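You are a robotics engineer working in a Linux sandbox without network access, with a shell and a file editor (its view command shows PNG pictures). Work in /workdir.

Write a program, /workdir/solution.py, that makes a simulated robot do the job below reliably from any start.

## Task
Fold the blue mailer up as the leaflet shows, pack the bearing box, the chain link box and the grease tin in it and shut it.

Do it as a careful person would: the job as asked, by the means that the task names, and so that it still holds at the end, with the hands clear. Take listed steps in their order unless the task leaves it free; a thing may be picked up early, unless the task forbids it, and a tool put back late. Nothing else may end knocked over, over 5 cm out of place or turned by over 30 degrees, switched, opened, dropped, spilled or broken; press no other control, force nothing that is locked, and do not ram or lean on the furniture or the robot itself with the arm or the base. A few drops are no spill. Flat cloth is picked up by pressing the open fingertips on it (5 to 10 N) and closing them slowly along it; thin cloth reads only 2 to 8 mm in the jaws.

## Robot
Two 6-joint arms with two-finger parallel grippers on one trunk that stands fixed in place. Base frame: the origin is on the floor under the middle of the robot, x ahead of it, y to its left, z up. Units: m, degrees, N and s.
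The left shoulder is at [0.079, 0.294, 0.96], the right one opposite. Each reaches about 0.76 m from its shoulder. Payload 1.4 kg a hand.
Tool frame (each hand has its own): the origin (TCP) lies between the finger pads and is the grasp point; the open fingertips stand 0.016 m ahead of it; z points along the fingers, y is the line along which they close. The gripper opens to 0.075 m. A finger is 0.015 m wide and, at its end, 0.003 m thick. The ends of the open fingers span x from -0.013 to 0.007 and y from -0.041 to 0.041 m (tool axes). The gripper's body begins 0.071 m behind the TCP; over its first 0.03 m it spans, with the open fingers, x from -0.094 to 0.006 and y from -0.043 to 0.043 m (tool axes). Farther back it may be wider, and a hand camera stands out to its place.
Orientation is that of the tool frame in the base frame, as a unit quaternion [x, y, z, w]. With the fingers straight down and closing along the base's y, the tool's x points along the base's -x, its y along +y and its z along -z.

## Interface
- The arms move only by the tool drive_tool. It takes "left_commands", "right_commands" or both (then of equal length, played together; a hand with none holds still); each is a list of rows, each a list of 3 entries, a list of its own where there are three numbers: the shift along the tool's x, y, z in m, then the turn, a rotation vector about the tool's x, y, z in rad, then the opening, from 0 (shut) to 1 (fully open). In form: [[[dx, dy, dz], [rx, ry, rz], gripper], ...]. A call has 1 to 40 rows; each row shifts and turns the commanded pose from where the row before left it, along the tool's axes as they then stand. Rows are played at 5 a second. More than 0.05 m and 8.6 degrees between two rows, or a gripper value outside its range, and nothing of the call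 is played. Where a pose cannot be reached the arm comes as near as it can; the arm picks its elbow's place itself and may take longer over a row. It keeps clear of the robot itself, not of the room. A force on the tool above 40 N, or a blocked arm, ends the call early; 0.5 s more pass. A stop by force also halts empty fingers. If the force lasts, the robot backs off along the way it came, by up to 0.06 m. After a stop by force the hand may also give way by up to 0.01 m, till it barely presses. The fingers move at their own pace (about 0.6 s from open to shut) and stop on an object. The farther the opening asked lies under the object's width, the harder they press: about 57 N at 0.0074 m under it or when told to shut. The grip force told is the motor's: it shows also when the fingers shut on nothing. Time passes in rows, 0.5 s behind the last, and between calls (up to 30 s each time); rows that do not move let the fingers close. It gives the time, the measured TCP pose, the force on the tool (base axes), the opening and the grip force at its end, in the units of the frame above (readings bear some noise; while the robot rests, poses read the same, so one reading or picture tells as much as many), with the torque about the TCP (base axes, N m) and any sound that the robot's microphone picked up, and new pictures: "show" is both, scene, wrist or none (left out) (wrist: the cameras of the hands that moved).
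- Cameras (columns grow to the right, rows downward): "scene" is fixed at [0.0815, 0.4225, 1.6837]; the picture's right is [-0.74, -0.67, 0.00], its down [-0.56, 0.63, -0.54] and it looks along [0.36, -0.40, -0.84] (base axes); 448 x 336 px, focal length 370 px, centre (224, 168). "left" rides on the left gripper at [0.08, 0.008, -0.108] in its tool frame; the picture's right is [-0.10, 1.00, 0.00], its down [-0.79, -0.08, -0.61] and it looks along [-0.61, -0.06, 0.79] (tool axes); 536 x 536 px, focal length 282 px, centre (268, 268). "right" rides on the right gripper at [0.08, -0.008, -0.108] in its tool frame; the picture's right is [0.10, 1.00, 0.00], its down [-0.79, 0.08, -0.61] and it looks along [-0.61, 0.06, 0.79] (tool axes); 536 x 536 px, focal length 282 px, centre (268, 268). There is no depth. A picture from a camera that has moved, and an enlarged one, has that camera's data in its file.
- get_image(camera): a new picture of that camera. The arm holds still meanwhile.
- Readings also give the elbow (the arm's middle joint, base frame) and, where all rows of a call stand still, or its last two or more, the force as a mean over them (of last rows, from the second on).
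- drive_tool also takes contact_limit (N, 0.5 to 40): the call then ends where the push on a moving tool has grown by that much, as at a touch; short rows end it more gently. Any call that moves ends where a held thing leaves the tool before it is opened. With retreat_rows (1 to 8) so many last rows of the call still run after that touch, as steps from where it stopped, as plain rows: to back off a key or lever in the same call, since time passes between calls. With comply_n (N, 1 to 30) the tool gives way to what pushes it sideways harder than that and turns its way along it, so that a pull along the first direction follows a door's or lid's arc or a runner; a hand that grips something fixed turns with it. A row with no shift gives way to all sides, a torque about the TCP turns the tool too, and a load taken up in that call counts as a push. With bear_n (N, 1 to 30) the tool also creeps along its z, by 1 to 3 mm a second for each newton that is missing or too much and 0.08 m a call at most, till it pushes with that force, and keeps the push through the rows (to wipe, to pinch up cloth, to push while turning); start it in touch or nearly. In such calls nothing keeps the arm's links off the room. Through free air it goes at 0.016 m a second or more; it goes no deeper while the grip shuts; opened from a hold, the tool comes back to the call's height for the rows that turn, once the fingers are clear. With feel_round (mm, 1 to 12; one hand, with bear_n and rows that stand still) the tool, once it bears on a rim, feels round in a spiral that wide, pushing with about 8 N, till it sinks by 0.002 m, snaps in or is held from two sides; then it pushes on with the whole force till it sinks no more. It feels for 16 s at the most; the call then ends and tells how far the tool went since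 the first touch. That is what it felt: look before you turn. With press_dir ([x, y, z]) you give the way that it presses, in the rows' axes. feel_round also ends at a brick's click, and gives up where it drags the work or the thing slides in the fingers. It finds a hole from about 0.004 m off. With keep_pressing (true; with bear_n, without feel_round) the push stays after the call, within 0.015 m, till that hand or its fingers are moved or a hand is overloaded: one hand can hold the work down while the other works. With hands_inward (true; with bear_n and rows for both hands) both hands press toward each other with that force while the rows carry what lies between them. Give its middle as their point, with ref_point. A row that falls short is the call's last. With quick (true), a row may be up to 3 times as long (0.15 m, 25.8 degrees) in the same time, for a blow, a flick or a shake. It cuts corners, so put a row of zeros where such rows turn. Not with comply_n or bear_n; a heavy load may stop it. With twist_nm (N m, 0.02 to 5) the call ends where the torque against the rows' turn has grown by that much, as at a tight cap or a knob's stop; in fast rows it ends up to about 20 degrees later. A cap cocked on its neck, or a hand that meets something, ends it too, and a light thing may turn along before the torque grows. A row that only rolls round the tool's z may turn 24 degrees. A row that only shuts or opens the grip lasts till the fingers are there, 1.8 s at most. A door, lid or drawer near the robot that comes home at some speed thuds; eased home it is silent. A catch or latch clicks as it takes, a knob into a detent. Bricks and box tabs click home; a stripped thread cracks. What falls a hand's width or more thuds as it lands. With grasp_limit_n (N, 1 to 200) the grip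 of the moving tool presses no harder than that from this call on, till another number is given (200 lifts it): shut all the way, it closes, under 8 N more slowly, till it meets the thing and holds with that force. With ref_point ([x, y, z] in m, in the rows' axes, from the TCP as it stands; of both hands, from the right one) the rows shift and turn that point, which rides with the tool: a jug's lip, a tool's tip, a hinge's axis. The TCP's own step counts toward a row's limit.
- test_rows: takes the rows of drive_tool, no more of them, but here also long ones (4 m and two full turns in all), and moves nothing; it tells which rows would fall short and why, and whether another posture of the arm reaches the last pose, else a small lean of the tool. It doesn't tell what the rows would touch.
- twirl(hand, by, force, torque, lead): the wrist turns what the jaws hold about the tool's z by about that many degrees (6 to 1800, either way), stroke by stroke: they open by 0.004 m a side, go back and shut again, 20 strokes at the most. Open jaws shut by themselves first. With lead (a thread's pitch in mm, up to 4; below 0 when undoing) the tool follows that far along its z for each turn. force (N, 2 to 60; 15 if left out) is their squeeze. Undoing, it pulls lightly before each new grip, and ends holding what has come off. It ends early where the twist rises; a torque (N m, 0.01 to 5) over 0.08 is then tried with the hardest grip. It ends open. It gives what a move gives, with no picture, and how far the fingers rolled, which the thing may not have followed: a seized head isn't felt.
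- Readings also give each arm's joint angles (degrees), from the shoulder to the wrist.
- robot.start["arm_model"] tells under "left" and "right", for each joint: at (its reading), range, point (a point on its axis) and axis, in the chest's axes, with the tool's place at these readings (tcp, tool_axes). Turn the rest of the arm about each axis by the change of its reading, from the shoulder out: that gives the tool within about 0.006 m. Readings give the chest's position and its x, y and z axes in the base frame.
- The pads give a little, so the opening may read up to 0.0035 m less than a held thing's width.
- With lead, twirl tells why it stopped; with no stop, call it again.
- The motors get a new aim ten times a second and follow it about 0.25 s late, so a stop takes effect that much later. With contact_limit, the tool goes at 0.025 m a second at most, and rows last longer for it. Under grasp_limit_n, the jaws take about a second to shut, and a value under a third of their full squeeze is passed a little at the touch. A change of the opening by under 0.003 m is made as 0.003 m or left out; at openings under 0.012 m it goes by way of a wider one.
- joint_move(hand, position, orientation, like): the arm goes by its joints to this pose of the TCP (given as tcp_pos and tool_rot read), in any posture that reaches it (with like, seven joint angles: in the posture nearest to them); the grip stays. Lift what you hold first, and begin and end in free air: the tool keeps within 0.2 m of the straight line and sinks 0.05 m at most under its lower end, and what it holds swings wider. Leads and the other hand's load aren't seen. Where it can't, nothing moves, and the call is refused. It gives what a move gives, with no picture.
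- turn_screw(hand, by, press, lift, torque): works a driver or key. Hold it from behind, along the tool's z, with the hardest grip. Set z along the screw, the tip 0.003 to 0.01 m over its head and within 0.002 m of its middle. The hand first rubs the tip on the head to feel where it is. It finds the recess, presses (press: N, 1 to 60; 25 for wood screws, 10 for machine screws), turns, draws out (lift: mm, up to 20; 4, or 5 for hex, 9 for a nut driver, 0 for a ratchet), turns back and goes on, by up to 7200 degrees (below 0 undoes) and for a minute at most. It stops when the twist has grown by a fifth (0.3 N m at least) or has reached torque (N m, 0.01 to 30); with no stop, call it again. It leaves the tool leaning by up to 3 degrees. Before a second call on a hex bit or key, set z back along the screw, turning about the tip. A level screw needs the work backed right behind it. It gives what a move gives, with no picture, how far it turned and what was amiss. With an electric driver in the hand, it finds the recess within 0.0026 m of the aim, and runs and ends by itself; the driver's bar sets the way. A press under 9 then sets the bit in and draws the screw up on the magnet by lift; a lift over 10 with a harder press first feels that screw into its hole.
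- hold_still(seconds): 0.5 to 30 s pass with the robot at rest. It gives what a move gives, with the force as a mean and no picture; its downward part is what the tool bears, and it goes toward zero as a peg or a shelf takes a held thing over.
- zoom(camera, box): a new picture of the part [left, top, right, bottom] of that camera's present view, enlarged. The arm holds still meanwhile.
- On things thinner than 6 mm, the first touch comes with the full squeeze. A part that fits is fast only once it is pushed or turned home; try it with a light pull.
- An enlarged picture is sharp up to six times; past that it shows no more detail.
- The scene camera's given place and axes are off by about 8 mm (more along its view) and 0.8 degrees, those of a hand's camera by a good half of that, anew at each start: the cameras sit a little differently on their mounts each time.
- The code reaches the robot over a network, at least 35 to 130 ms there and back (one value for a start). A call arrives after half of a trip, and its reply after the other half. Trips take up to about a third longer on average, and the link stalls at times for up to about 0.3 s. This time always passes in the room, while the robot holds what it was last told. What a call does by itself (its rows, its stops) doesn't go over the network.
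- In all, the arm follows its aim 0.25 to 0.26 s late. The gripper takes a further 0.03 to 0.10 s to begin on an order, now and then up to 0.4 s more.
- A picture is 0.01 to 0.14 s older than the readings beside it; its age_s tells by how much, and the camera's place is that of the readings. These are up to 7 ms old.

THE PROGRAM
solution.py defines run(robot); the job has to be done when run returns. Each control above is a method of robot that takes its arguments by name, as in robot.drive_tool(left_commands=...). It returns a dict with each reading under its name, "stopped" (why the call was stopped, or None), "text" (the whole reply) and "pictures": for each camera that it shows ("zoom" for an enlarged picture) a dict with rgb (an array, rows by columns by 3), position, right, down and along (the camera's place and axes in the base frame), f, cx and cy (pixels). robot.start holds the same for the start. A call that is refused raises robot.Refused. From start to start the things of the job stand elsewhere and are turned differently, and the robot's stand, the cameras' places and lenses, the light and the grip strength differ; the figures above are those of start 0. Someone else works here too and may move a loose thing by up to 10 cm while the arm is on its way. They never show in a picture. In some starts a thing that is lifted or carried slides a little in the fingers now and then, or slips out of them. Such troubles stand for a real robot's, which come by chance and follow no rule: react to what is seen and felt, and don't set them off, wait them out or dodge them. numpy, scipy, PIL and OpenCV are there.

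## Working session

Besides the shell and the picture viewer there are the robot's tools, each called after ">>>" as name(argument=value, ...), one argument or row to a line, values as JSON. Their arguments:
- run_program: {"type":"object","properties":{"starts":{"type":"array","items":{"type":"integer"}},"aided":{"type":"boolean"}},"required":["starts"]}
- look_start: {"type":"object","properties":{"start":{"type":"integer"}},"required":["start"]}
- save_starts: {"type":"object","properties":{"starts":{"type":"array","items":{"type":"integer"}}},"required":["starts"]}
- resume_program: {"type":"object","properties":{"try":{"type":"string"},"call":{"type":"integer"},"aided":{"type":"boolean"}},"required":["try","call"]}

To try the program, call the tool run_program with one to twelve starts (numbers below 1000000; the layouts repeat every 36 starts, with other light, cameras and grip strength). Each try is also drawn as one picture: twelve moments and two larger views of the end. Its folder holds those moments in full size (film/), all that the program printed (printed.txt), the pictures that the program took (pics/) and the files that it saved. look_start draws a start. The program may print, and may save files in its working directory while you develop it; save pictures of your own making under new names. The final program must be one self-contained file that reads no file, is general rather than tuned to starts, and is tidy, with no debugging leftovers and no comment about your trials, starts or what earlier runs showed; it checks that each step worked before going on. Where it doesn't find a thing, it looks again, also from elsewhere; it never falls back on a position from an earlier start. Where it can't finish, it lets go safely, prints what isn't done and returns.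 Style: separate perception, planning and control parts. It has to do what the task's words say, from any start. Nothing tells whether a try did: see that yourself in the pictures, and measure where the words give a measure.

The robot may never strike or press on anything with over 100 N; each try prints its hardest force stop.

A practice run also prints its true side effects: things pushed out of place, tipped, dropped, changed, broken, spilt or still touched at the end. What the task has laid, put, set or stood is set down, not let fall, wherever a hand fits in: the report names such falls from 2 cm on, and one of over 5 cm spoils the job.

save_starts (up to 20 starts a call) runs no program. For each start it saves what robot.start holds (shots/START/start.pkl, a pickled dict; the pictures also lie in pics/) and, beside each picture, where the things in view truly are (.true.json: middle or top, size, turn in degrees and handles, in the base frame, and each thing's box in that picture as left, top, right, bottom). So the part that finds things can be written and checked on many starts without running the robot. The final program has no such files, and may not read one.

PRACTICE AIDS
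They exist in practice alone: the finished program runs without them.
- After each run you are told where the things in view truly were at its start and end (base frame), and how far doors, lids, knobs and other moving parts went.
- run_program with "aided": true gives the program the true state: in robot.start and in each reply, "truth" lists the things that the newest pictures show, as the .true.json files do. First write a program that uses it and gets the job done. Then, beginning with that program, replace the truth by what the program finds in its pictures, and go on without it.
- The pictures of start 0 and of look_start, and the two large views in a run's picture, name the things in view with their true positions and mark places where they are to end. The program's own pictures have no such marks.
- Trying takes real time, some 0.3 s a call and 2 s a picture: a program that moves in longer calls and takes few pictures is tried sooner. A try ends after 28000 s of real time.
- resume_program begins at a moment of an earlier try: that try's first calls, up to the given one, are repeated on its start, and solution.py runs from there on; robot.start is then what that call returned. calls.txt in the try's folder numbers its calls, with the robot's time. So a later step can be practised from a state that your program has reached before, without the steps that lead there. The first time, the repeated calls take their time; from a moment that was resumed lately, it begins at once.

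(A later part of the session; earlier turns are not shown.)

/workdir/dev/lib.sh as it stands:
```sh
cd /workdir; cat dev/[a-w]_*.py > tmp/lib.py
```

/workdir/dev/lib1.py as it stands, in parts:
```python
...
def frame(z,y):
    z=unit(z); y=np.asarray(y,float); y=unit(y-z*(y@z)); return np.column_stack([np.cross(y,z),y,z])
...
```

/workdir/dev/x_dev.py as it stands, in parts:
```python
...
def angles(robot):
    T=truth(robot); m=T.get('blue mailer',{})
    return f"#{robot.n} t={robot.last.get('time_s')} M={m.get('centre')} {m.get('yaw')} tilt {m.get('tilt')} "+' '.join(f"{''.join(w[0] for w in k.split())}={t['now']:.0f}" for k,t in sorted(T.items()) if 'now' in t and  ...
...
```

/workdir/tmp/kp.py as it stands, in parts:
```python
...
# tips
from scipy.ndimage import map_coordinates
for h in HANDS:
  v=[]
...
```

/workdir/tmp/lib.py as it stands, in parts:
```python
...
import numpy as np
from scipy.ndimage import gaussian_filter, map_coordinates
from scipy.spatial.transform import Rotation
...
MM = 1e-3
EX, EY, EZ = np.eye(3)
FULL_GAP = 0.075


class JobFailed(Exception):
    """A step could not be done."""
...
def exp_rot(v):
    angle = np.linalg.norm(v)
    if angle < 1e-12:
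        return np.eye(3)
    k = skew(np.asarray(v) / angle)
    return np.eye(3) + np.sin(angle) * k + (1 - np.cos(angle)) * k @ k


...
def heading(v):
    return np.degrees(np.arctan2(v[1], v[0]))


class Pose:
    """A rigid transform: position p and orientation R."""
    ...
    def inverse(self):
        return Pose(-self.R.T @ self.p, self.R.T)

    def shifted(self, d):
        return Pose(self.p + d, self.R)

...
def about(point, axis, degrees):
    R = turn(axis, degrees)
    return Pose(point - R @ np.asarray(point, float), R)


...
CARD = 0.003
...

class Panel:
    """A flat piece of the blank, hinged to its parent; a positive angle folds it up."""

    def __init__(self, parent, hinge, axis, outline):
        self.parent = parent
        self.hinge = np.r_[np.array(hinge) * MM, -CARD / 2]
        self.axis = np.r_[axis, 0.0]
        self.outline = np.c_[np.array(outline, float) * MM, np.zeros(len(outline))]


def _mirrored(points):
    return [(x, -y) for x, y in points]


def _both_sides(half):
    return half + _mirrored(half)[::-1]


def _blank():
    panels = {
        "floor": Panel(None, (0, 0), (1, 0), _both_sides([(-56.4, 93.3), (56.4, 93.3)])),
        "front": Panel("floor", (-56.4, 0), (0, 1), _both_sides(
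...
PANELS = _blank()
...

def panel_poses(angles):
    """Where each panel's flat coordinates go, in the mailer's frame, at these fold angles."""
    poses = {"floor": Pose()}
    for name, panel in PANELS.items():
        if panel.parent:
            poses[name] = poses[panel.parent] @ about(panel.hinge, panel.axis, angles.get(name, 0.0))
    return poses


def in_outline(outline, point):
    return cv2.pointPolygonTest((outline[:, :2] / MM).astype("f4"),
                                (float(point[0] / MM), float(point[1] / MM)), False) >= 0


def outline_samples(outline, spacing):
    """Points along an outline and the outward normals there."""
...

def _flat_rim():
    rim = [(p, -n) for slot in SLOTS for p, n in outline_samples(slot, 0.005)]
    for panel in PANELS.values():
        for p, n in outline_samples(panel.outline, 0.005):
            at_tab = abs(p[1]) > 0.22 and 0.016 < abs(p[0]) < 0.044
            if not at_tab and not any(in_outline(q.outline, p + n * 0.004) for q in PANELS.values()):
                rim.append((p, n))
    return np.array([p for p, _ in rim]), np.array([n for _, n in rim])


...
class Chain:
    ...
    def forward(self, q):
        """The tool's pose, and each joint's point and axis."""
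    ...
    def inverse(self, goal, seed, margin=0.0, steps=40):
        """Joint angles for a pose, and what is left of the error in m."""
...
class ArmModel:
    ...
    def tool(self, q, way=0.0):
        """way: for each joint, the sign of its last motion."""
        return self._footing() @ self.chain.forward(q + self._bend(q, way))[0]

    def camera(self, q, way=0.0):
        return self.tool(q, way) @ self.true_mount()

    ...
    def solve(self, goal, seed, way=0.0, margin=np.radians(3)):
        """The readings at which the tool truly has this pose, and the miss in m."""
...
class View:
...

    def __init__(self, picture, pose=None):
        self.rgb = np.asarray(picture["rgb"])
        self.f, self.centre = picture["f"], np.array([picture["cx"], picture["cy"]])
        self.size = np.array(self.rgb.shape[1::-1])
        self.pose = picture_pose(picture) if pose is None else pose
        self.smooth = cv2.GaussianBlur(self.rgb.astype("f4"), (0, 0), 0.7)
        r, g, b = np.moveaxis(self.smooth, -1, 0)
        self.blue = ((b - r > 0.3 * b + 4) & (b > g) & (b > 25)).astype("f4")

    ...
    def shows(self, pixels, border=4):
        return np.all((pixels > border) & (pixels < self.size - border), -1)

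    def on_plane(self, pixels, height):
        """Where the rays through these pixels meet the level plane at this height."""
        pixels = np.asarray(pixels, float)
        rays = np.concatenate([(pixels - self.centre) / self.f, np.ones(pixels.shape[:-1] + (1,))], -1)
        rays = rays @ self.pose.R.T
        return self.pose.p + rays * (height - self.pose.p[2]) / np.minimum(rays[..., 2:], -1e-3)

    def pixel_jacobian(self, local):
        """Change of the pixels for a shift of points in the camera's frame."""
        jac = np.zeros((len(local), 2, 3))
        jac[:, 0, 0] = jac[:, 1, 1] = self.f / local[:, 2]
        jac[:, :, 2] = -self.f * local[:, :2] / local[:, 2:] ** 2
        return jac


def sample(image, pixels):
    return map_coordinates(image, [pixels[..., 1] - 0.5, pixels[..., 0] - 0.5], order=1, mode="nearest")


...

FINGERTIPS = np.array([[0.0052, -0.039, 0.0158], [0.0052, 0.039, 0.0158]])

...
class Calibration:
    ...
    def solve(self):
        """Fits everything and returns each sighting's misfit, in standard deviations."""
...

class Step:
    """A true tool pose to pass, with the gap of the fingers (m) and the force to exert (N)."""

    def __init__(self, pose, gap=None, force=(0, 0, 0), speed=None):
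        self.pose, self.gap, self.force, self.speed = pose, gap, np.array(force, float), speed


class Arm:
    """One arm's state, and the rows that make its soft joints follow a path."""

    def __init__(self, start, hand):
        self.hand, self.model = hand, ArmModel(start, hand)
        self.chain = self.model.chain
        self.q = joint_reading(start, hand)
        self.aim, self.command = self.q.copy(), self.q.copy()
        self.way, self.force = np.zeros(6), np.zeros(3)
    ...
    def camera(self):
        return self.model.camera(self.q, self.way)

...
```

View /workdir/tmp/m.png

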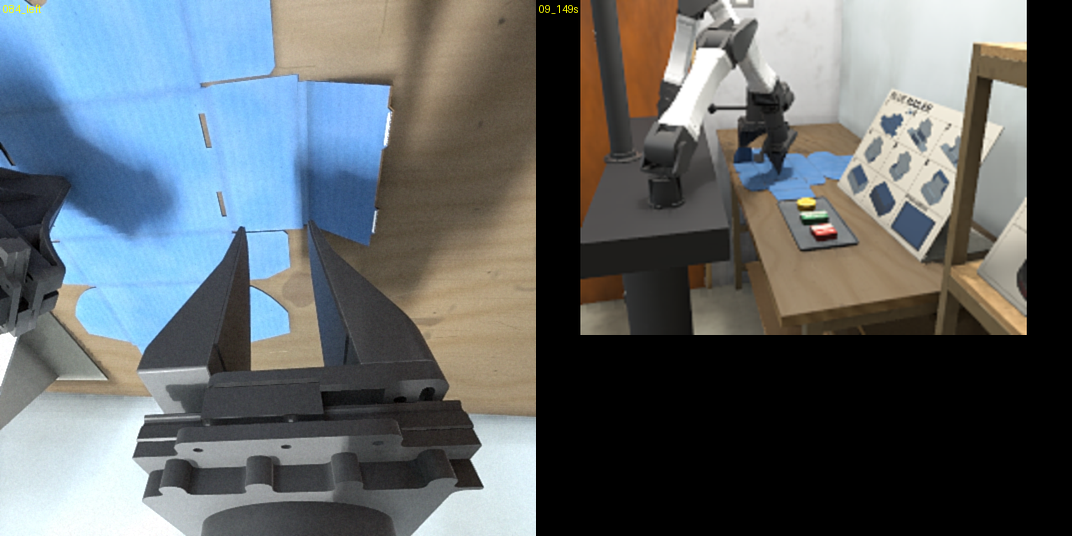

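```bash
cd /workdir; python3 -c "
import cv2,glob
a=cv2.imread(sorted(glob.glob('runs/015_start22/pics/*left.png'))[-1])[60:260,190:410]
b=cv2.imread('runs/020_start22/pics/057_left.png')[60:260,190:410]
import numpy as np
cv2.imwrite('tmp/m.png',cv2.resize(np.hstack([a,b]),None,fx=2.5,fy=2.5,interpolation=cv2.INTER_CUBIC))"
```

```text
(no output)
```

View /workdir/tmp/m.png

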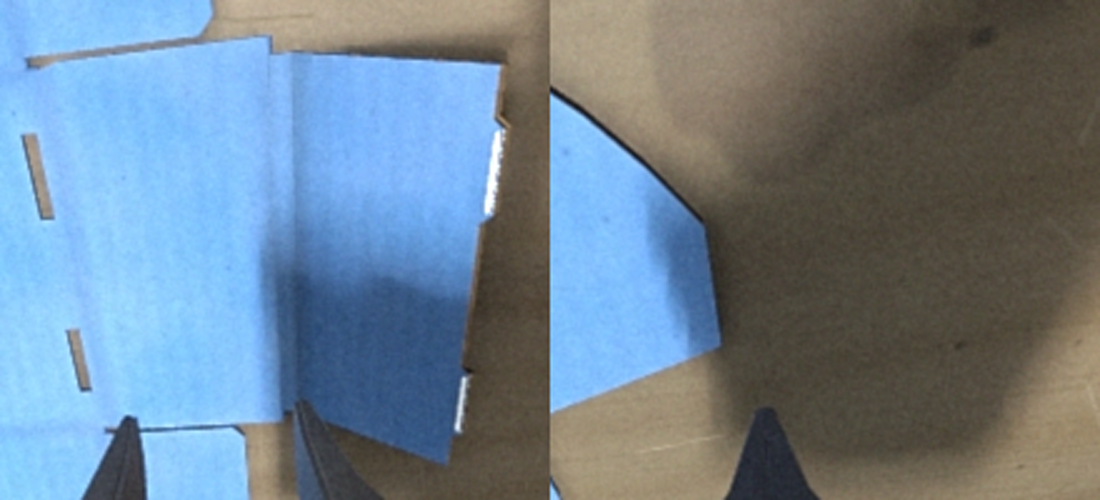

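```bash
cd /workdir; python3 - <<'EOF'
s=open('dev/b_model.py').read()
a=s.index('class Panel:'); b=s.index('def _mirrored')
s=s[:a]+'''class Panel:
    """A flat piece of the blank, hinged to its parent; a positive angle folds it up."""

    def __init__(self, parent, hinge, axis, outline):
        self.parent = parent
        self.hinge = np.r_[np.array(hinge) * MM, -CARD / 2]
        self.axis = np.r_[axis, 0.0]
        self.outline = np.c_[np.array(outline, float) * MM, np.zeros(len(outline))]
        hull = ConvexHull(self.outline[:, :2]).equations
        self.normals = np.vstack([EZ, -EZ, np.c_[hull[:, :2], np.zeros(len(hull))]])
        self.offsets = np.r_[0, CARD, -hull[:, 2]]
        low, high = self.outline.min(0), self.outline.max(0)
        grid = np.mgrid[low[0]:high[0]:0.006, low[1]:high[1]:0.006].reshape(2, -1).T
        self.cloud = np.array([np.r_[p, 0] for p in grid if self.covers(p)]
                              + [p for p, _ in outline_samples(self.outline, 0.005)]) - EZ * CARD / 2

    def covers(self, point):
        return in_outline(self.outline, point)


'''+s[b:]
a=s.index('def in_outline'); b=s.index('def _flat_rim')
helpers=s[a:b]; s=s[:a]+s[b:]
s=s.replace('class Panel:',helpers+'class Panel:')
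a=s.index('def panel_poses'); b=s.index('def _flat_rim')
s=s[:a]+'''def lineage(name):
    """The panel and those between it and the floor."""
    return [] if name == "floor" else [name] + lineage(PANELS[name].parent)


def _cut_edges(name):
    """Points on the panel's cut edges, on both its faces, and the edges' directions there."""
    joined = [q for other, q in PANELS.items() if q.parent == name or other == PANELS[name].parent]
    samples = [(p, n) for p, n in outline_samples(PANELS[name].outline, 0.005)
               if not any(q.covers(p + n * 0.0015) for q in joined)
               and not (abs(p[1]) > 0.22 and 0.016 < abs(p[0]) < 0.044)
               and not (name == "front" and abs(p[1]) < 0.013)]
    points = np.reshape([p for p, _ in samples], (-1, 3))
    along = np.cross(np.reshape([n for _, n in samples], (-1, 3)), EZ)
    return np.vstack([points, points - EZ * CARD]), np.vstack([along, along])


CUT_EDGES = {name: _cut_edges(name) for name in PANELS}


class Mailer:
    """Where the mailer stands, and how far each crease is bent, in degrees."""

    def __init__(self, pose, angles=None):
        self.pose, self.angles = pose, {name: 0.0 for name in PANELS if name != "floor"} | (angles or {})
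        self.panels = {"floor": pose}
        for name, angle in self.angles.items():
            panel = PANELS[name]
            self.panels[name] = self.panels[panel.parent] @ about(panel.hinge, panel.axis, angle)

    def bent(self, angles):
        return Mailer(self.pose, self.angles | angles)

    def placed(self, pose):
        return Mailer(pose, self.angles)

    def crease(self, name):
        """A point on the panel's hinge and the hinge's axis, in the base frame."""
        return self.panels[name] @ PANELS[name].hinge, self.panels[name].R @ PANELS[name].axis

    def cloud(self):
        return np.vstack([self.panels[name] @ panel.cloud for name, panel in PANELS.items()])

    def cast(self, origin, rays):
        """How far along each ray the card lies, and whether it shows a blue face there."""
        depth, blue = np.full(len(rays), np.inf), np.zeros(len(rays), bool)
        for name, panel in PANELS.items():
            pose = self.panels[name]
            closing = rays @ pose.R @ panel.normals.T + 1e-12
            crossing = (panel.offsets - panel.normals @ (pose.inverse() @ origin)) / closing
            entry = np.where(closing < 0, crossing, -np.inf)
            near = entry.max(1)
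            hit = (near > 0) & (near < np.minimum(depth, np.where(closing > 0, crossing, np.inf).min(1)))
            depth[hit], blue[hit] = near[hit], entry[hit].argmax(1) < 2
        return depth, blue


'''+s[b:]
s=s.replace('in_outline(q.outline, p + n * 0.004)','q.covers(p + n * 0.004)')
open('dev/b_model.py','w').write(s)
s=open('dev/a_base.py').read()
s=s.replace('from scipy.ndimage import gaussian_filter, map_coordinates','from scipy.ndimage import map_coordinates\nfrom scipy.spatial import ConvexHull, cKDTree')
s=s.replace('FULL_GAP = 0.075','FULL_GAP = 0.075\nBENCH = 0.74')
open('dev/a_base.py','w').write(s)
s=open('dev/d_see.py').read()
s=s.replace('''    def __init__(self, picture, pose=None):
        self.rgb''','''    def __init__(self, picture, pose=None, blockers=np.zeros((0, 4))):
        self.blockers = blockers
        self.rgb''')
s=s.replace('''.astype("f4")

    def pixels(''','''.astype("f4")
        self.chroma = b - r

    def pixels(''')
s=s.replace('''    def on_plane(self, pixels, height):
        """Where the rays through these pixels meet the level plane at this height."""
        pixels = np.asarray(pixels, float)
        rays = np.concatenate([(pixels - self.centre) / self.f, np.ones(pixels.shape[:-1] + (1,))], -1)
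        rays = rays @ self.pose.R.T
''','''    def rays(self, pixels):
        """Rays through these pixels, in the camera's frame, each one unit deep."""
        pixels = np.asarray(pixels, float)
        return np.concatenate([(pixels - self.centre) / self.f, np.ones(pixels.shape[:-1] + (1,))], -1)

    def hidden(self, points):
        """Whether one of the robot's arms stands before these points."""
        sight = points - self.pose.p
        reach = np.linalg.norm(sight, axis=1)[:, None]
        centres = self.blockers[:, :3] - self.pose.p
        along = (sight / reach) @ centres.T
        aside = (centres ** 2).sum(1) - along ** 2
        return ((along > 0.03) & (along < reach) & (aside < (self.blockers[:, 3] + 0.004) ** 2)).any(1)

    def on_plane(self, pixels, height):
        """Where the rays through these pixels meet the level plane at this height."""
        rays = self.rays(pixels) @ self.pose.R.T
''')
a=s.index('FINGERTIPS = ')
s=s[:a]+'''class EdgeSet:
    """The borders between blue and not blue that a view should show of the mailer."""

    def __init__(self, view, camera, mailer, names=PANELS):
        owners = np.array([name for name in names for _ in CUT_EDGES[name][0]])
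        points = np.vstack([mailer.panels[name] @ CUT_EDGES[name][0] for name in names])
        along = np.vstack([CUT_EDGES[name][1] @ mailer.panels[name].R.T for name in names])
        local = camera.inverse() @ points
        keep = (local[:, 2] > 0.04) & view.shows(view.pixels(local)) & ~view.hidden(points)
        owners, points, along, local = owners[keep], points[keep], along[keep], local[keep]
        pixels, jac = view.pixels(local), view.pixel_jacobian(local) @ camera.R.T
        tangent = np.einsum("nij,nj->ni", jac, along)
        length = np.linalg.norm(tangent, axis=1)
        normal = np.c_[tangent[:, 1], -tangent[:, 0]] / (length[:, None] + 1e-9)
        probes = np.vstack([pixels + k * normal for k in (0, -2.2, -0.5, 0.5, 2.2)])
        depth, blue = mailer.cast(camera.p, view.rays(probes) @ camera.R.T)
        depth, blue = depth.reshape(5, -1), blue.reshape(5, -1)
        keep = (depth[0] > local[:, 2] - 0.003) & (length * local[:, 2] > 0.25 * view.f)
        keep &= (blue[1] == blue[2]) & (blue[2] != blue[3]) & (blue[3] == blue[4])
        self.view, self.owners, self.points, self.pixels = view, owners[keep], points[keep], pixels[keep]
        self.normal = normal[keep] * np.where(blue[1][keep], 1, -1)[:, None]
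        self.slope = np.einsum("ni,nij->nj", self.normal, jac[keep])

    def search(self, reach):
        """Along each normal, the offset in pixels of the border that the picture shows."""
        offsets = np.arange(-reach - 1, reach + 1.01, 0.5)
        line = self.pixels[:, None] + offsets[:, None] * self.normal[:, None]
        chroma, blue = sample(self.view.chroma, line), sample(self.view.blue, line)
        drop = chroma[:, :-4] - chroma[:, 4:]
        drop *= (blue[:, :-4] > 0.5) & (chroma[:, 4:] < 0.62 * chroma[:, :-4])
        offsets = offsets[2:-2]
        score = np.sqrt(np.maximum(drop, 0)) * (1 - 0.45 * np.abs(offsets) / reach)
        rows, best = np.arange(len(line)), score.argmax(1)
        around = np.clip(best[:, None] + np.arange(-2, 3), 0, len(offsets) - 1)
        weight = np.maximum(chroma[:, 1:-3] - chroma[:, 3:-1], 0)[rows[:, None], around] ** 2 + 1e-6
        return (weight * offsets[around]).sum(1) / weight.sum(1), drop[rows, best] > 9

    def support(self, reach=2.0):
        offset, found = self.search(reach + 1)
        return found & (np.abs(offset) < reach)


def fit_mailer(views, mailer, spread, shift=0.01, reaches=(24, 14, 8, 5, 3, 3)):
    """Fits the mailer's place, and the creases named in spread (degrees), to the pictures.

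    Returns the mailer and, for each view, its edges."""
    names = list(spread)
    first = 3 + len(names)
    firmness = 1 / np.r_[shift, shift, 8 * shift, np.radians(list(spread.values())),
                         np.tile([0.0006] * 3 + [np.radians(0.2)] * 3, len(views))] ** 2
    change, guess = np.zeros(len(firmness)), mailer

    def state():
        pose = Pose(guess.pose.p + [*change[:2], 0], exp_rot(change[2] * EZ) @ guess.pose.R)
        bends = {name: guess.angles[name] + np.degrees(d) for name, d in zip(names, change[3:])}
        fitted = Mailer(pose, guess.angles | bends)
        cameras = [Pose(view.pose.p + d[:3], exp_rot(d[3:]) @ view.pose.R)
                   for view, d in zip(views, change[first:].reshape(-1, 6))]
        return fitted, [EdgeSet(view, camera, fitted) for view, camera in zip(views, cameras)]

    for reach in reaches:
        mailer, edge_sets = state()
        rows, misses = [], []
        for k, edges in enumerate(edge_sets):
            offset, found = edges.search(reach)
            points, slope = edges.points[found], edges.slope[found]
            block = np.zeros((len(points), len(change)))
            block[:, :2] = slope[:, :2]
            block[:, 2] = np.cross(points - mailer.pose.p, slope)[:, 2]
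            for i, name in enumerate(names):
                hinge, axis = mailer.crease(name)
                carried = np.isin(edges.owners[found], [n for n in PANELS if name in lineage(n)])
                block[:, 3 + i] = carried * (np.cross(points - hinge, slope) @ axis)
            block[:, first + 6 * k:first + 6 * k + 6] = -np.c_[slope, np.cross(points - edges.view.pose.p, slope)]
            rows.append(block)
            misses.append(offset[found])
        rows, misses = np.vstack(rows), np.concatenate(misses)
        step, scale = np.zeros(len(change)), max(0.7, reach / 5)
        for k in range(7):
            weight = 1 / (1 + ((misses - rows @ step) / (scale * max(1, 4 - k))) ** 2) / (2 * scale) ** 2
            step = np.linalg.solve(rows.T @ (rows * weight[:, None]) + np.diag(firmness),
                                   rows.T @ (weight * misses) - firmness * change)
        change += step
    return state()


def scan_crease(views, mailer, name, angles):
    """Among these angles, the one at which the panel's edges show best."""
    def merit(angle):
        bent = mailer.bent({name: angle})
        seen = np.concatenate([EdgeSet(view, view.pose, bent).support(3.0) for view in views])
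        return seen.sum() - 0.5 * (~seen).sum()
    return max(angles, key=merit)


'''+s[a:]
open('dev/d_see.py','w').write(s)
EOF
cat > dev/e_plan.py <<'EOF'
# =============================================================================
# Planning: free space
# =============================================================================

class Step:
    """A true tool pose to pass, with the gap of the fingers (m), the force to exert (N)
    and the bends that the mailer should then have."""

    def __init__(self, pose, gap=None, force=(0, 0, 0), speed=None, bends=None):
        self.pose, self.gap, self.force = pose, gap, np.array(force, float)
        self.speed, self.bends = speed, bends

    def moved(self, motion):
        return Step(motion @ self.pose, self.gap, motion.R @ self.force, self.speed, self.bends)


def _hand_spheres():
    """Spheres that fill the shut hand (x, y, z, radius), and how each moves with the gap."""
    spheres = []
    for height, thick, width in ((2, 3, 12), (8, 4, 18), (15, 5, 24), (24, 6.5, 32),
                                 (35, 10, 42), (49, 14, 56), (66, 21, 84)):
        for x in np.linspace(6 - thick / 2, 6 - width + thick / 2, int(np.ceil(width / max(thick, 7)))):
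            spheres += [(x, side * thick / 2, 16 - height, thick / 2, side / 2) for side in (1, -1)]
    spheres += [(x, y, -88, 19, 0) for x in (-77, -44, -11) for y in (-28, 0, 28)]
    spheres += [(-44, 0, -122, 34, 0), (-44, 0, -160, 34, 0),
                (88, 0, -116, 20, 0), (55, 0, -128, 10, 0), (20, 0, -138, 12, 0)]
    spheres = np.array(spheres, float)
    return spheres[:, :4] * MM, spheres[:, 4]


HAND_SPHERES, HAND_SLIDE = _hand_spheres()
FINGER_END = np.count_nonzero(HAND_SPHERES[:, 2] > -0.012)


def arm_spheres(model, q, gap):
    """Spheres round the hand and the arm, from the fingertips to the elbow."""
    hand = model.tool(q) @ (HAND_SPHERES[:, :3] + np.outer(HAND_SLIDE * gap, EY))
    _, shoulder, elbow, wrist, knuckle, _ = model.chain.forward(q)[1]
    links = [np.r_[knuckle, 0.045], np.r_[(knuckle + wrist) / 2, 0.045], np.r_[(shoulder + elbow) / 2, 0.045]]
    links += [np.r_[wrist + (elbow - wrist) * k, 0.048] for k in (0, 0.25, 0.5, 0.75, 1)]
    return np.vstack([np.c_[hand, HAND_SPHERES[:, 3]], links])


def room_clearance(spheres):
    """Each sphere's distance from the bench, the walls, the robot's own shelf, and the
    part of the bench on the right that is left to the tray and the leaflet."""
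    x, y, z, radius = spheres.T

    def outside(*excess):
        return np.linalg.norm(np.maximum(excess, 0), axis=0)

    shelf = outside(x - 0.15, 0.85 - z, z - 0.92)
    shelf[-6] = np.inf
    tray = outside(y, z - BENCH - 0.025)
    leaflet = outside(y - 0.07, 0.85 * (0.49 - x) + 0.52 * (z - BENCH), z - 1.02)
    return np.min([z - BENCH, 0.72 - x, 0.64 - y, y + 0.58, shelf, tray, leaflet], 0) - radius


def sphere_distances(ours, theirs):
    if len(theirs) == 0:
        return np.full(len(ours), np.inf)
    between = np.linalg.norm(ours[:, None, :3] - theirs[:, :3], axis=2)
    return (between - theirs[:, 3]).min(1) - ours[:, 3]


class Space:
    """What an arm has to keep clear of: the room, card, and the other arm's spheres."""

    ARM_MARGIN = 0.012

    def __init__(self, cloud, other=np.zeros((0, 4))):
        self.tree, self.other = cKDTree(cloud), other

    def clearance(self, spheres, touching=False):
        """The least distance to anything; when touching, the fingers' ends do not count."""
        card = self.tree.query(spheres[:, :3], distance_upper_bound=0.1)[0] - CARD / 2 - spheres[:, 3]
        things = np.minimum(card, room_clearance(spheres))
        if touching:
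            things[:FINGER_END] = np.inf
        return min(things.min(), sphere_distances(spheres, self.other).min() - self.ARM_MARGIN)


def find_posture(model, pose, near=None):
    """Joint angles for a true tool pose, or None."""
    bearing = np.radians(heading(pose.p - model.chain.points[0])) * np.sign(model.chain.axes[0, 2])
    seeds = [np.r_[bearing, np.radians([35, 90, 55, 90, roll])] for roll in (-60, 60)]
    for seed in seeds if near is None else [near]:
        q, miss = model.solve(pose, seed)
        if miss < 5e-4:
            return q
    return None


def joint_margin(model, q):
    """Degrees to the nearest joint limit."""
    return np.degrees(min((q - model.chain.limits[:, 0]).min(), (model.chain.limits[:, 1] - q).min()))


def find_route(model, start, goal, gap, space, margin=0.015):
    """Postures that lead from start to goal through free space."""
    def room_at(q):
        return space.clearance(arm_spheres(model, q, gap))

    leeway = [(q, min(margin, room_at(q) - 0.002)) for q in (start, goal)]

    def free(a, b):
        for k in np.linspace(0, 1, int(np.degrees(np.abs(b - a).max()) / 2) + 2)[1:]:
            q = a + (b - a) * k
            needed = min(least + 0.02 * np.abs(q - end).max() for end, least in leeway)
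            if room_at(q) < min(margin, needed):
                return False
        return True

    def ways_out(q):
        pose, out = model.tool(q), [q]
        for shift in (-0.05 * pose.R[:, 2], 0.06 * EZ, -0.1 * pose.R[:, 2], 0.12 * EZ):
            backed = find_posture(model, pose.shifted(shift), q)
            if backed is not None and free(q, backed):
                out.append(backed)
        return out

    if free(start, goal):
        return [goal]
    exits, entries = ways_out(start), ways_out(goal)
    pairs = [(a, b) for a in exits for b in entries]
    for a, b in sorted(pairs, key=lambda ab: np.abs(ab[0] - start).sum() + np.abs(ab[1] - goal).sum()):
        if free(a, b):
            return [a, b, goal]
    chance = np.random.default_rng(0)
    low, high = model.chain.limits.T
    for attempt in range(300):
        a, b = pairs[chance.integers(len(pairs))]
        via = a + (b - a) * chance.uniform(0, 1, 6) + chance.normal(0, 0.1 + attempt / 500, 6)
        via = np.clip(via - [0, chance.uniform(0, 0.6), 0, 0, 0, 0], low + 0.1, high - 0.1)
        if room_at(via) > margin and free(a, via) and free(via, b):
            return [a, via, b, goal]
    raise JobFailed("there is no free way for the arm")


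class Stroke:
    """Steps for one hand, in named parts, checked for reach and room."""

    def __init__(self, **parts):
        self.parts = parts
        self.postures, self.spheres, self.merit = [], [], -np.inf

    def steps(self):
        return [step for part in self.parts.values() for step in part]

    def rate(self, model, space_at, to_beat=-np.inf):
        """The merit is the least of all margins, in mm of room or degrees of joint range."""
        q, gap, bends, merit = None, 0.0, {}, np.inf
        for step in self.steps():
            q = find_posture(model, step.pose, q)
            if q is None:
                return
            gap, bends = gap if step.gap is None else step.gap, step.bends or bends
            spheres = arm_spheres(model, q, gap)
            room = space_at(bends).clearance(spheres, touching=True) / MM
            self.postures.append(q)
            self.spheres.append(spheres)
            merit = min(merit, room + 6, joint_margin(model, q), (np.degrees(q[2]) - 22) / 1.5)
            if merit <= to_beat:
                return
        self.merit = merit


def choose_stroke(model, strokes, space_at, enough=12.0):
    """The first stroke with enough margin, or else the one with the most; None if none works."""
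    best = None
    for stroke in strokes:
        stroke.rate(model, space_at, best.merit if best else 0.0)
        if stroke.merit > (best.merit if best else 0.0):
            best = stroke
            if best.merit >= enough:
                break
    return best


EOF
python3 - <<'EOF'
s=open('/workdir/dev/f_ctl.py').read()
a=s.index('class Step:'); b=s.index('class Arm:')
s=s[:a]+s[b:]
open('/workdir/dev/f_ctl.py','w').write(s)
EOF
sh dev/lib.sh; cd tmp; time python3 -c "
from lib import *
import time
print(len(HAND_SPHERES),FINGER_END,sum(len(v[0]) for v in CUT_EDGES.values()))
m=Mailer(Pose([.4,.2,.743])); t=time.time(); c=m.cloud(); Space(c); print(len(c),time.time()-t)"
```

```text
68 28 800
4615 0.0015995502471923828
real	0m0.624s
user	0m0.623s
sys	0m0.082s
```

```bash
cd /workdir; ls; ls dev; wc -l dev/*; cat dev/a_base.py dev/b_model.py
```

```text
__pycache__
dev
pics
runs
shots
solution.py
start0
tmp
a_base.py
b_model.py
c_arm.py
d_see.py
e1.py
e10.py
e11.py
e2.py
e3.py
e4.py
e5.py
e6.py
e7.py
e8.py
e9.py
e_plan.py
f_ctl.py
fit0.py
kin.py
lib.sh
lib0.py
lib1.py
mk.sh
model.py
mont.py
show.sh
x_dev.py
y_cal.py
y_prim.py
  102 dev/a_base.py
  164 dev/b_model.py
  133 dev/c_arm.py
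  331 dev/d_see.py
   20 dev/e1.py
    8 dev/e10.py
   25 dev/e11.py
   16 dev/e2.py
   21 dev/e3.py
   14 dev/e4.py
    8 dev/e5.py
   43 dev/e6.py
   22 dev/e7.py
   15 dev/e8.py
   12 dev/e9.py
  179 dev/e_plan.py
  156 dev/f_ctl.py
   46 dev/fit0.py
   27 dev/kin.py
    1 dev/lib.sh
   37 dev/lib0.py
   77 dev/lib1.py
    1 dev/mk.sh
   21 dev/model.py
   11 dev/mont.py
    1 dev/show.sh
   29 dev/x_dev.py
   53 dev/y_cal.py
   31 dev/y_prim.py
 1604 total
"""Fold the blue roll-end mailer, pack the three spares into it and shut it."""
import cv2
import numpy as np
from scipy.ndimage import map_coordinates
from scipy.spatial import ConvexHull, cKDTree
from scipy.spatial.transform import Rotation

HANDS = ("left", "right")
MM = 1e-3
EX, EY, EZ = np.eye(3)
FULL_GAP = 0.075
BENCH = 0.74


class JobFailed(Exception):
    """A step could not be done."""


# =============================================================================
# Geometry
# =============================================================================

def unit(v):
    v = np.asarray(v, float)
    return v / np.linalg.norm(v)


def skew(v):
    return np.array([[0, -v[2], v[1]], [v[2], 0, -v[0]], [-v[1], v[0], 0.0]])


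def exp_rot(v):
    angle = np.linalg.norm(v)
    if angle < 1e-12:
        return np.eye(3)
    k = skew(np.asarray(v) / angle)
    return np.eye(3) + np.sin(angle) * k + (1 - np.cos(angle)) * k @ k


def log_rot(m):
    v = np.array([m[2, 1] - m[1, 2], m[0, 2] - m[2, 0], m[1, 0] - m[0, 1]]) / 2
    sine, cosine = np.linalg.norm(v), (np.trace(m) - 1) / 2
    if cosine < -0.9:
        return Rotation.from_matrix(m).as_rotvec()
    return v if sine < 1e-12 else v * np.arctan2(sine, cosine) / sine


def turn(axis, degrees):
    return exp_rot(unit(axis) * np.radians(degrees))


def tool_axes(z, x):
    """Tool orientation with the fingers along z and the camera side toward x."""
    z = unit(z)
    x = unit(np.asarray(x, float) - z * np.dot(x, z))
    return np.column_stack([x, np.cross(z, x), z])


def wrap(degrees, period=360.0):
    return (degrees + period / 2) % period - period / 2


def heading(v):
    return np.degrees(np.arctan2(v[1], v[0]))


class Pose:
    """A rigid transform: position p and orientation R."""

    def __init__(self, p=(0, 0, 0), R=None):
        self.p = np.array(p, float)
        self.R = np.eye(3) if R is None else np.array(R, float)

    def __matmul__(self, other):
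        if isinstance(other, Pose):
            return Pose(self.p + self.R @ other.p, self.R @ other.R)
        return np.asarray(other, float) @ self.R.T + self.p

    def inverse(self):
        return Pose(-self.R.T @ self.p, self.R.T)

    def shifted(self, d):
        return Pose(self.p + d, self.R)

    def toward(self, other, share):
        return Pose(self.p + share * (other.p - self.p),
                    self.R @ exp_rot(share * log_rot(self.R.T @ other.R)))

    def gap(self, other):
        """Distance in m and angle in degrees to another pose."""
        return (np.linalg.norm(other.p - self.p),
                np.degrees(np.linalg.norm(log_rot(self.R.T @ other.R))))


def about(point, axis, degrees):
    R = turn(axis, degrees)
    return Pose(point - R @ np.asarray(point, float), R)


DOWN = tool_axes(-EZ, -EX)


# =============================================================================
# The mailer: its own frame has the origin on the middle of the floor's upper
# face, x toward the lid, y to the left and z up.
# =============================================================================

CARD = 0.003
HALF_DEPTH, HALF_WIDTH, WALL = 0.0564, 0.0933, 0.0628


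def in_outline(outline, point):
    return cv2.pointPolygonTest((outline[:, :2] / MM).astype("f4"),
                                (float(point[0] / MM), float(point[1] / MM)), False) >= 0


def outline_samples(outline, spacing):
    """Points along an outline and the outward normals there."""
    for a, b in zip(outline, np.roll(outline, -1, 0)):
        length = np.linalg.norm(b - a)
        if length < 0.006:
            continue
        along = (b - a) / length
        normal = np.cross(along, EZ)
        if in_outline(outline, (a + b) / 2 + normal * 0.5 * MM):
            normal = -normal
        for s in np.linspace(0.002, length - 0.002, max(2, int(length / spacing))):
            yield a + along * s, normal


class Panel:
    """A flat piece of the blank, hinged to its parent; a positive angle folds it up."""

    def __init__(self, parent, hinge, axis, outline):
        self.parent = parent
        self.hinge = np.r_[np.array(hinge) * MM, -CARD / 2]
        self.axis = np.r_[axis, 0.0]
        self.outline = np.c_[np.array(outline, float) * MM, np.zeros(len(outline))]
        hull = ConvexHull(self.outline[:, :2]).equations
        self.normals = np.vstack([EZ, -EZ, np.c_[hull[:, :2], np.zeros(len(hull))]])
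        self.offsets = np.r_[0, CARD, -hull[:, 2]]
        low, high = self.outline.min(0), self.outline.max(0)
        grid = np.mgrid[low[0]:high[0]:0.006, low[1]:high[1]:0.006].reshape(2, -1).T
        self.cloud = np.array([np.r_[p, 0] for p in grid if self.covers(p)]
                              + [p for p, _ in outline_samples(self.outline, 0.005)]) - EZ * CARD / 2

    def covers(self, point):
        return in_outline(self.outline, point)


def _mirrored(points):
    return [(x, -y) for x, y in points]


def _both_sides(half):
    return half + _mirrored(half)[::-1]


def _blank():
    panels = {
        "floor": Panel(None, (0, 0), (1, 0), _both_sides([(-56.4, 93.3), (56.4, 93.3)])),
        "front": Panel("floor", (-56.4, 0), (0, 1), _both_sides(
            [(-108.6, 3), (-111, 8.5), (-119, 11.4), (-119, 90), (-56.4, 90)])),
        "back": Panel("floor", (56.4, 0), (0, -1), _both_sides([(56.4, 90), (119.3, 90)])),
        "lid": Panel("back", (119.3, 0), (0, -1), _both_sides([(119.3, 82.3), (228.6, 82.3)])),
        "tuck": Panel("lid", (228.6, 0), (0, -1), _both_sides(
            [(228.6, 77.3), (265, 77.3), (273, 75.6), (280, 71), (284.4, 64), (286, 56)])),
    }
    ear = [(59.5, 89.9), (59.5, 138.3), (64, 142.4), (101, 142.4), (115.2, 117), (117, 89.9)]
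    sides = [
        ("ear_back", "back", (88, 89.9), ear),
        ("ear_front", "front", (-88, 89.9), [(-x, y) for x, y in ear]),
        ("outer", "floor", (0, 93.3), [(-56.4, 93.3), (-57.8, 98), (-57.8, 156.3),
                                       (57.8, 156.3), (57.8, 98), (56.4, 93.3)]),
        ("top", "outer", (0, 156.3), [(-53.7, 156.3), (-53.7, 163), (53.7, 163), (53.7, 156.3)]),
        ("inner", "top", (0, 163), [(-53.7, 163), (-50.5, 223.8), (50.5, 223.8), (53.7, 163)]),
        ("wing", "lid", (174, 81.6), [(122, 81.6), (123, 89), (127, 99.3), (136, 112.7),
                                      (149.7, 124.5), (168.5, 135.9), (203.4, 135.9), (222, 81.6)]),
    ]
    for side in (1, -1):
        for name, parent, (x, y), outline in sides:
            panels[sided(name, side)] = Panel(
                parent if parent in panels else sided(parent, side), (x, side * y), (side, 0),
                outline if side > 0 else _mirrored(outline))
    return panels


def sided(name, side):
    return name + ("_left" if side > 0 else "_right")


PANELS = _blank()
SLOTS = [np.array([(sx * x, sy * y, 0) for x, y in ((18, 84.6), (41.6, 84.6), (41.6, 89), (18, 89))]) * MM
         for sx in (1, -1) for sy in (1, -1)]


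def lineage(name):
    """The panel and those between it and the floor."""
    return [] if name == "floor" else [name] + lineage(PANELS[name].parent)


def _cut_edges(name):
    """Points on the panel's cut edges, on both its faces, and the edges' directions there."""
    joined = [q for other, q in PANELS.items() if q.parent == name or other == PANELS[name].parent]
    samples = [(p, n) for p, n in outline_samples(PANELS[name].outline, 0.005)
               if not any(q.covers(p + n * 0.0015) for q in joined)
               and not (abs(p[1]) > 0.22 and 0.016 < abs(p[0]) < 0.044)
               and not (name == "front" and abs(p[1]) < 0.013)]
    points = np.reshape([p for p, _ in samples], (-1, 3))
    along = np.cross(np.reshape([n for _, n in samples], (-1, 3)), EZ)
    return np.vstack([points, points - EZ * CARD]), np.vstack([along, along])


CUT_EDGES = {name: _cut_edges(name) for name in PANELS}


class Mailer:
    """Where the mailer stands, and how far each crease is bent, in degrees."""

    def __init__(self, pose, angles=None):
        self.pose, self.angles = pose, {name: 0.0 for name in PANELS if name != "floor"} | (angles or {})
        self.panels = {"floor": pose}
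        for name, angle in self.angles.items():
            panel = PANELS[name]
            self.panels[name] = self.panels[panel.parent] @ about(panel.hinge, panel.axis, angle)

    def bent(self, angles):
        return Mailer(self.pose, self.angles | angles)

    def placed(self, pose):
        return Mailer(pose, self.angles)

    def crease(self, name):
        """A point on the panel's hinge and the hinge's axis, in the base frame."""
        return self.panels[name] @ PANELS[name].hinge, self.panels[name].R @ PANELS[name].axis

    def cloud(self):
        return np.vstack([self.panels[name] @ panel.cloud for name, panel in PANELS.items()])

    def cast(self, origin, rays):
        """How far along each ray the card lies, and whether it shows a blue face there."""
        depth, blue = np.full(len(rays), np.inf), np.zeros(len(rays), bool)
        for name, panel in PANELS.items():
            pose = self.panels[name]
            closing = rays @ pose.R @ panel.normals.T + 1e-12
            crossing = (panel.offsets - panel.normals @ (pose.inverse() @ origin)) / closing
            entry = np.where(closing < 0, crossing, -np.inf)
            near = entry.max(1)
            hit = (near > 0) & (near < np.minimum(depth, np.where(closing > 0, crossing, np.inf).min(1)))
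            depth[hit], blue[hit] = near[hit], entry[hit].argmax(1) < 2
        return depth, blue


def _flat_rim():
    rim = [(p, -n) for slot in SLOTS for p, n in outline_samples(slot, 0.005)]
    for panel in PANELS.values():
        for p, n in outline_samples(panel.outline, 0.005):
            at_tab = abs(p[1]) > 0.22 and 0.016 < abs(p[0]) < 0.044
            if not at_tab and not any(q.covers(p + n * 0.004) for q in PANELS.values()):
                rim.append((p, n))
    return np.array([p for p, _ in rim]), np.array([n for _, n in rim])


FLAT_RIM = _flat_rim()
```

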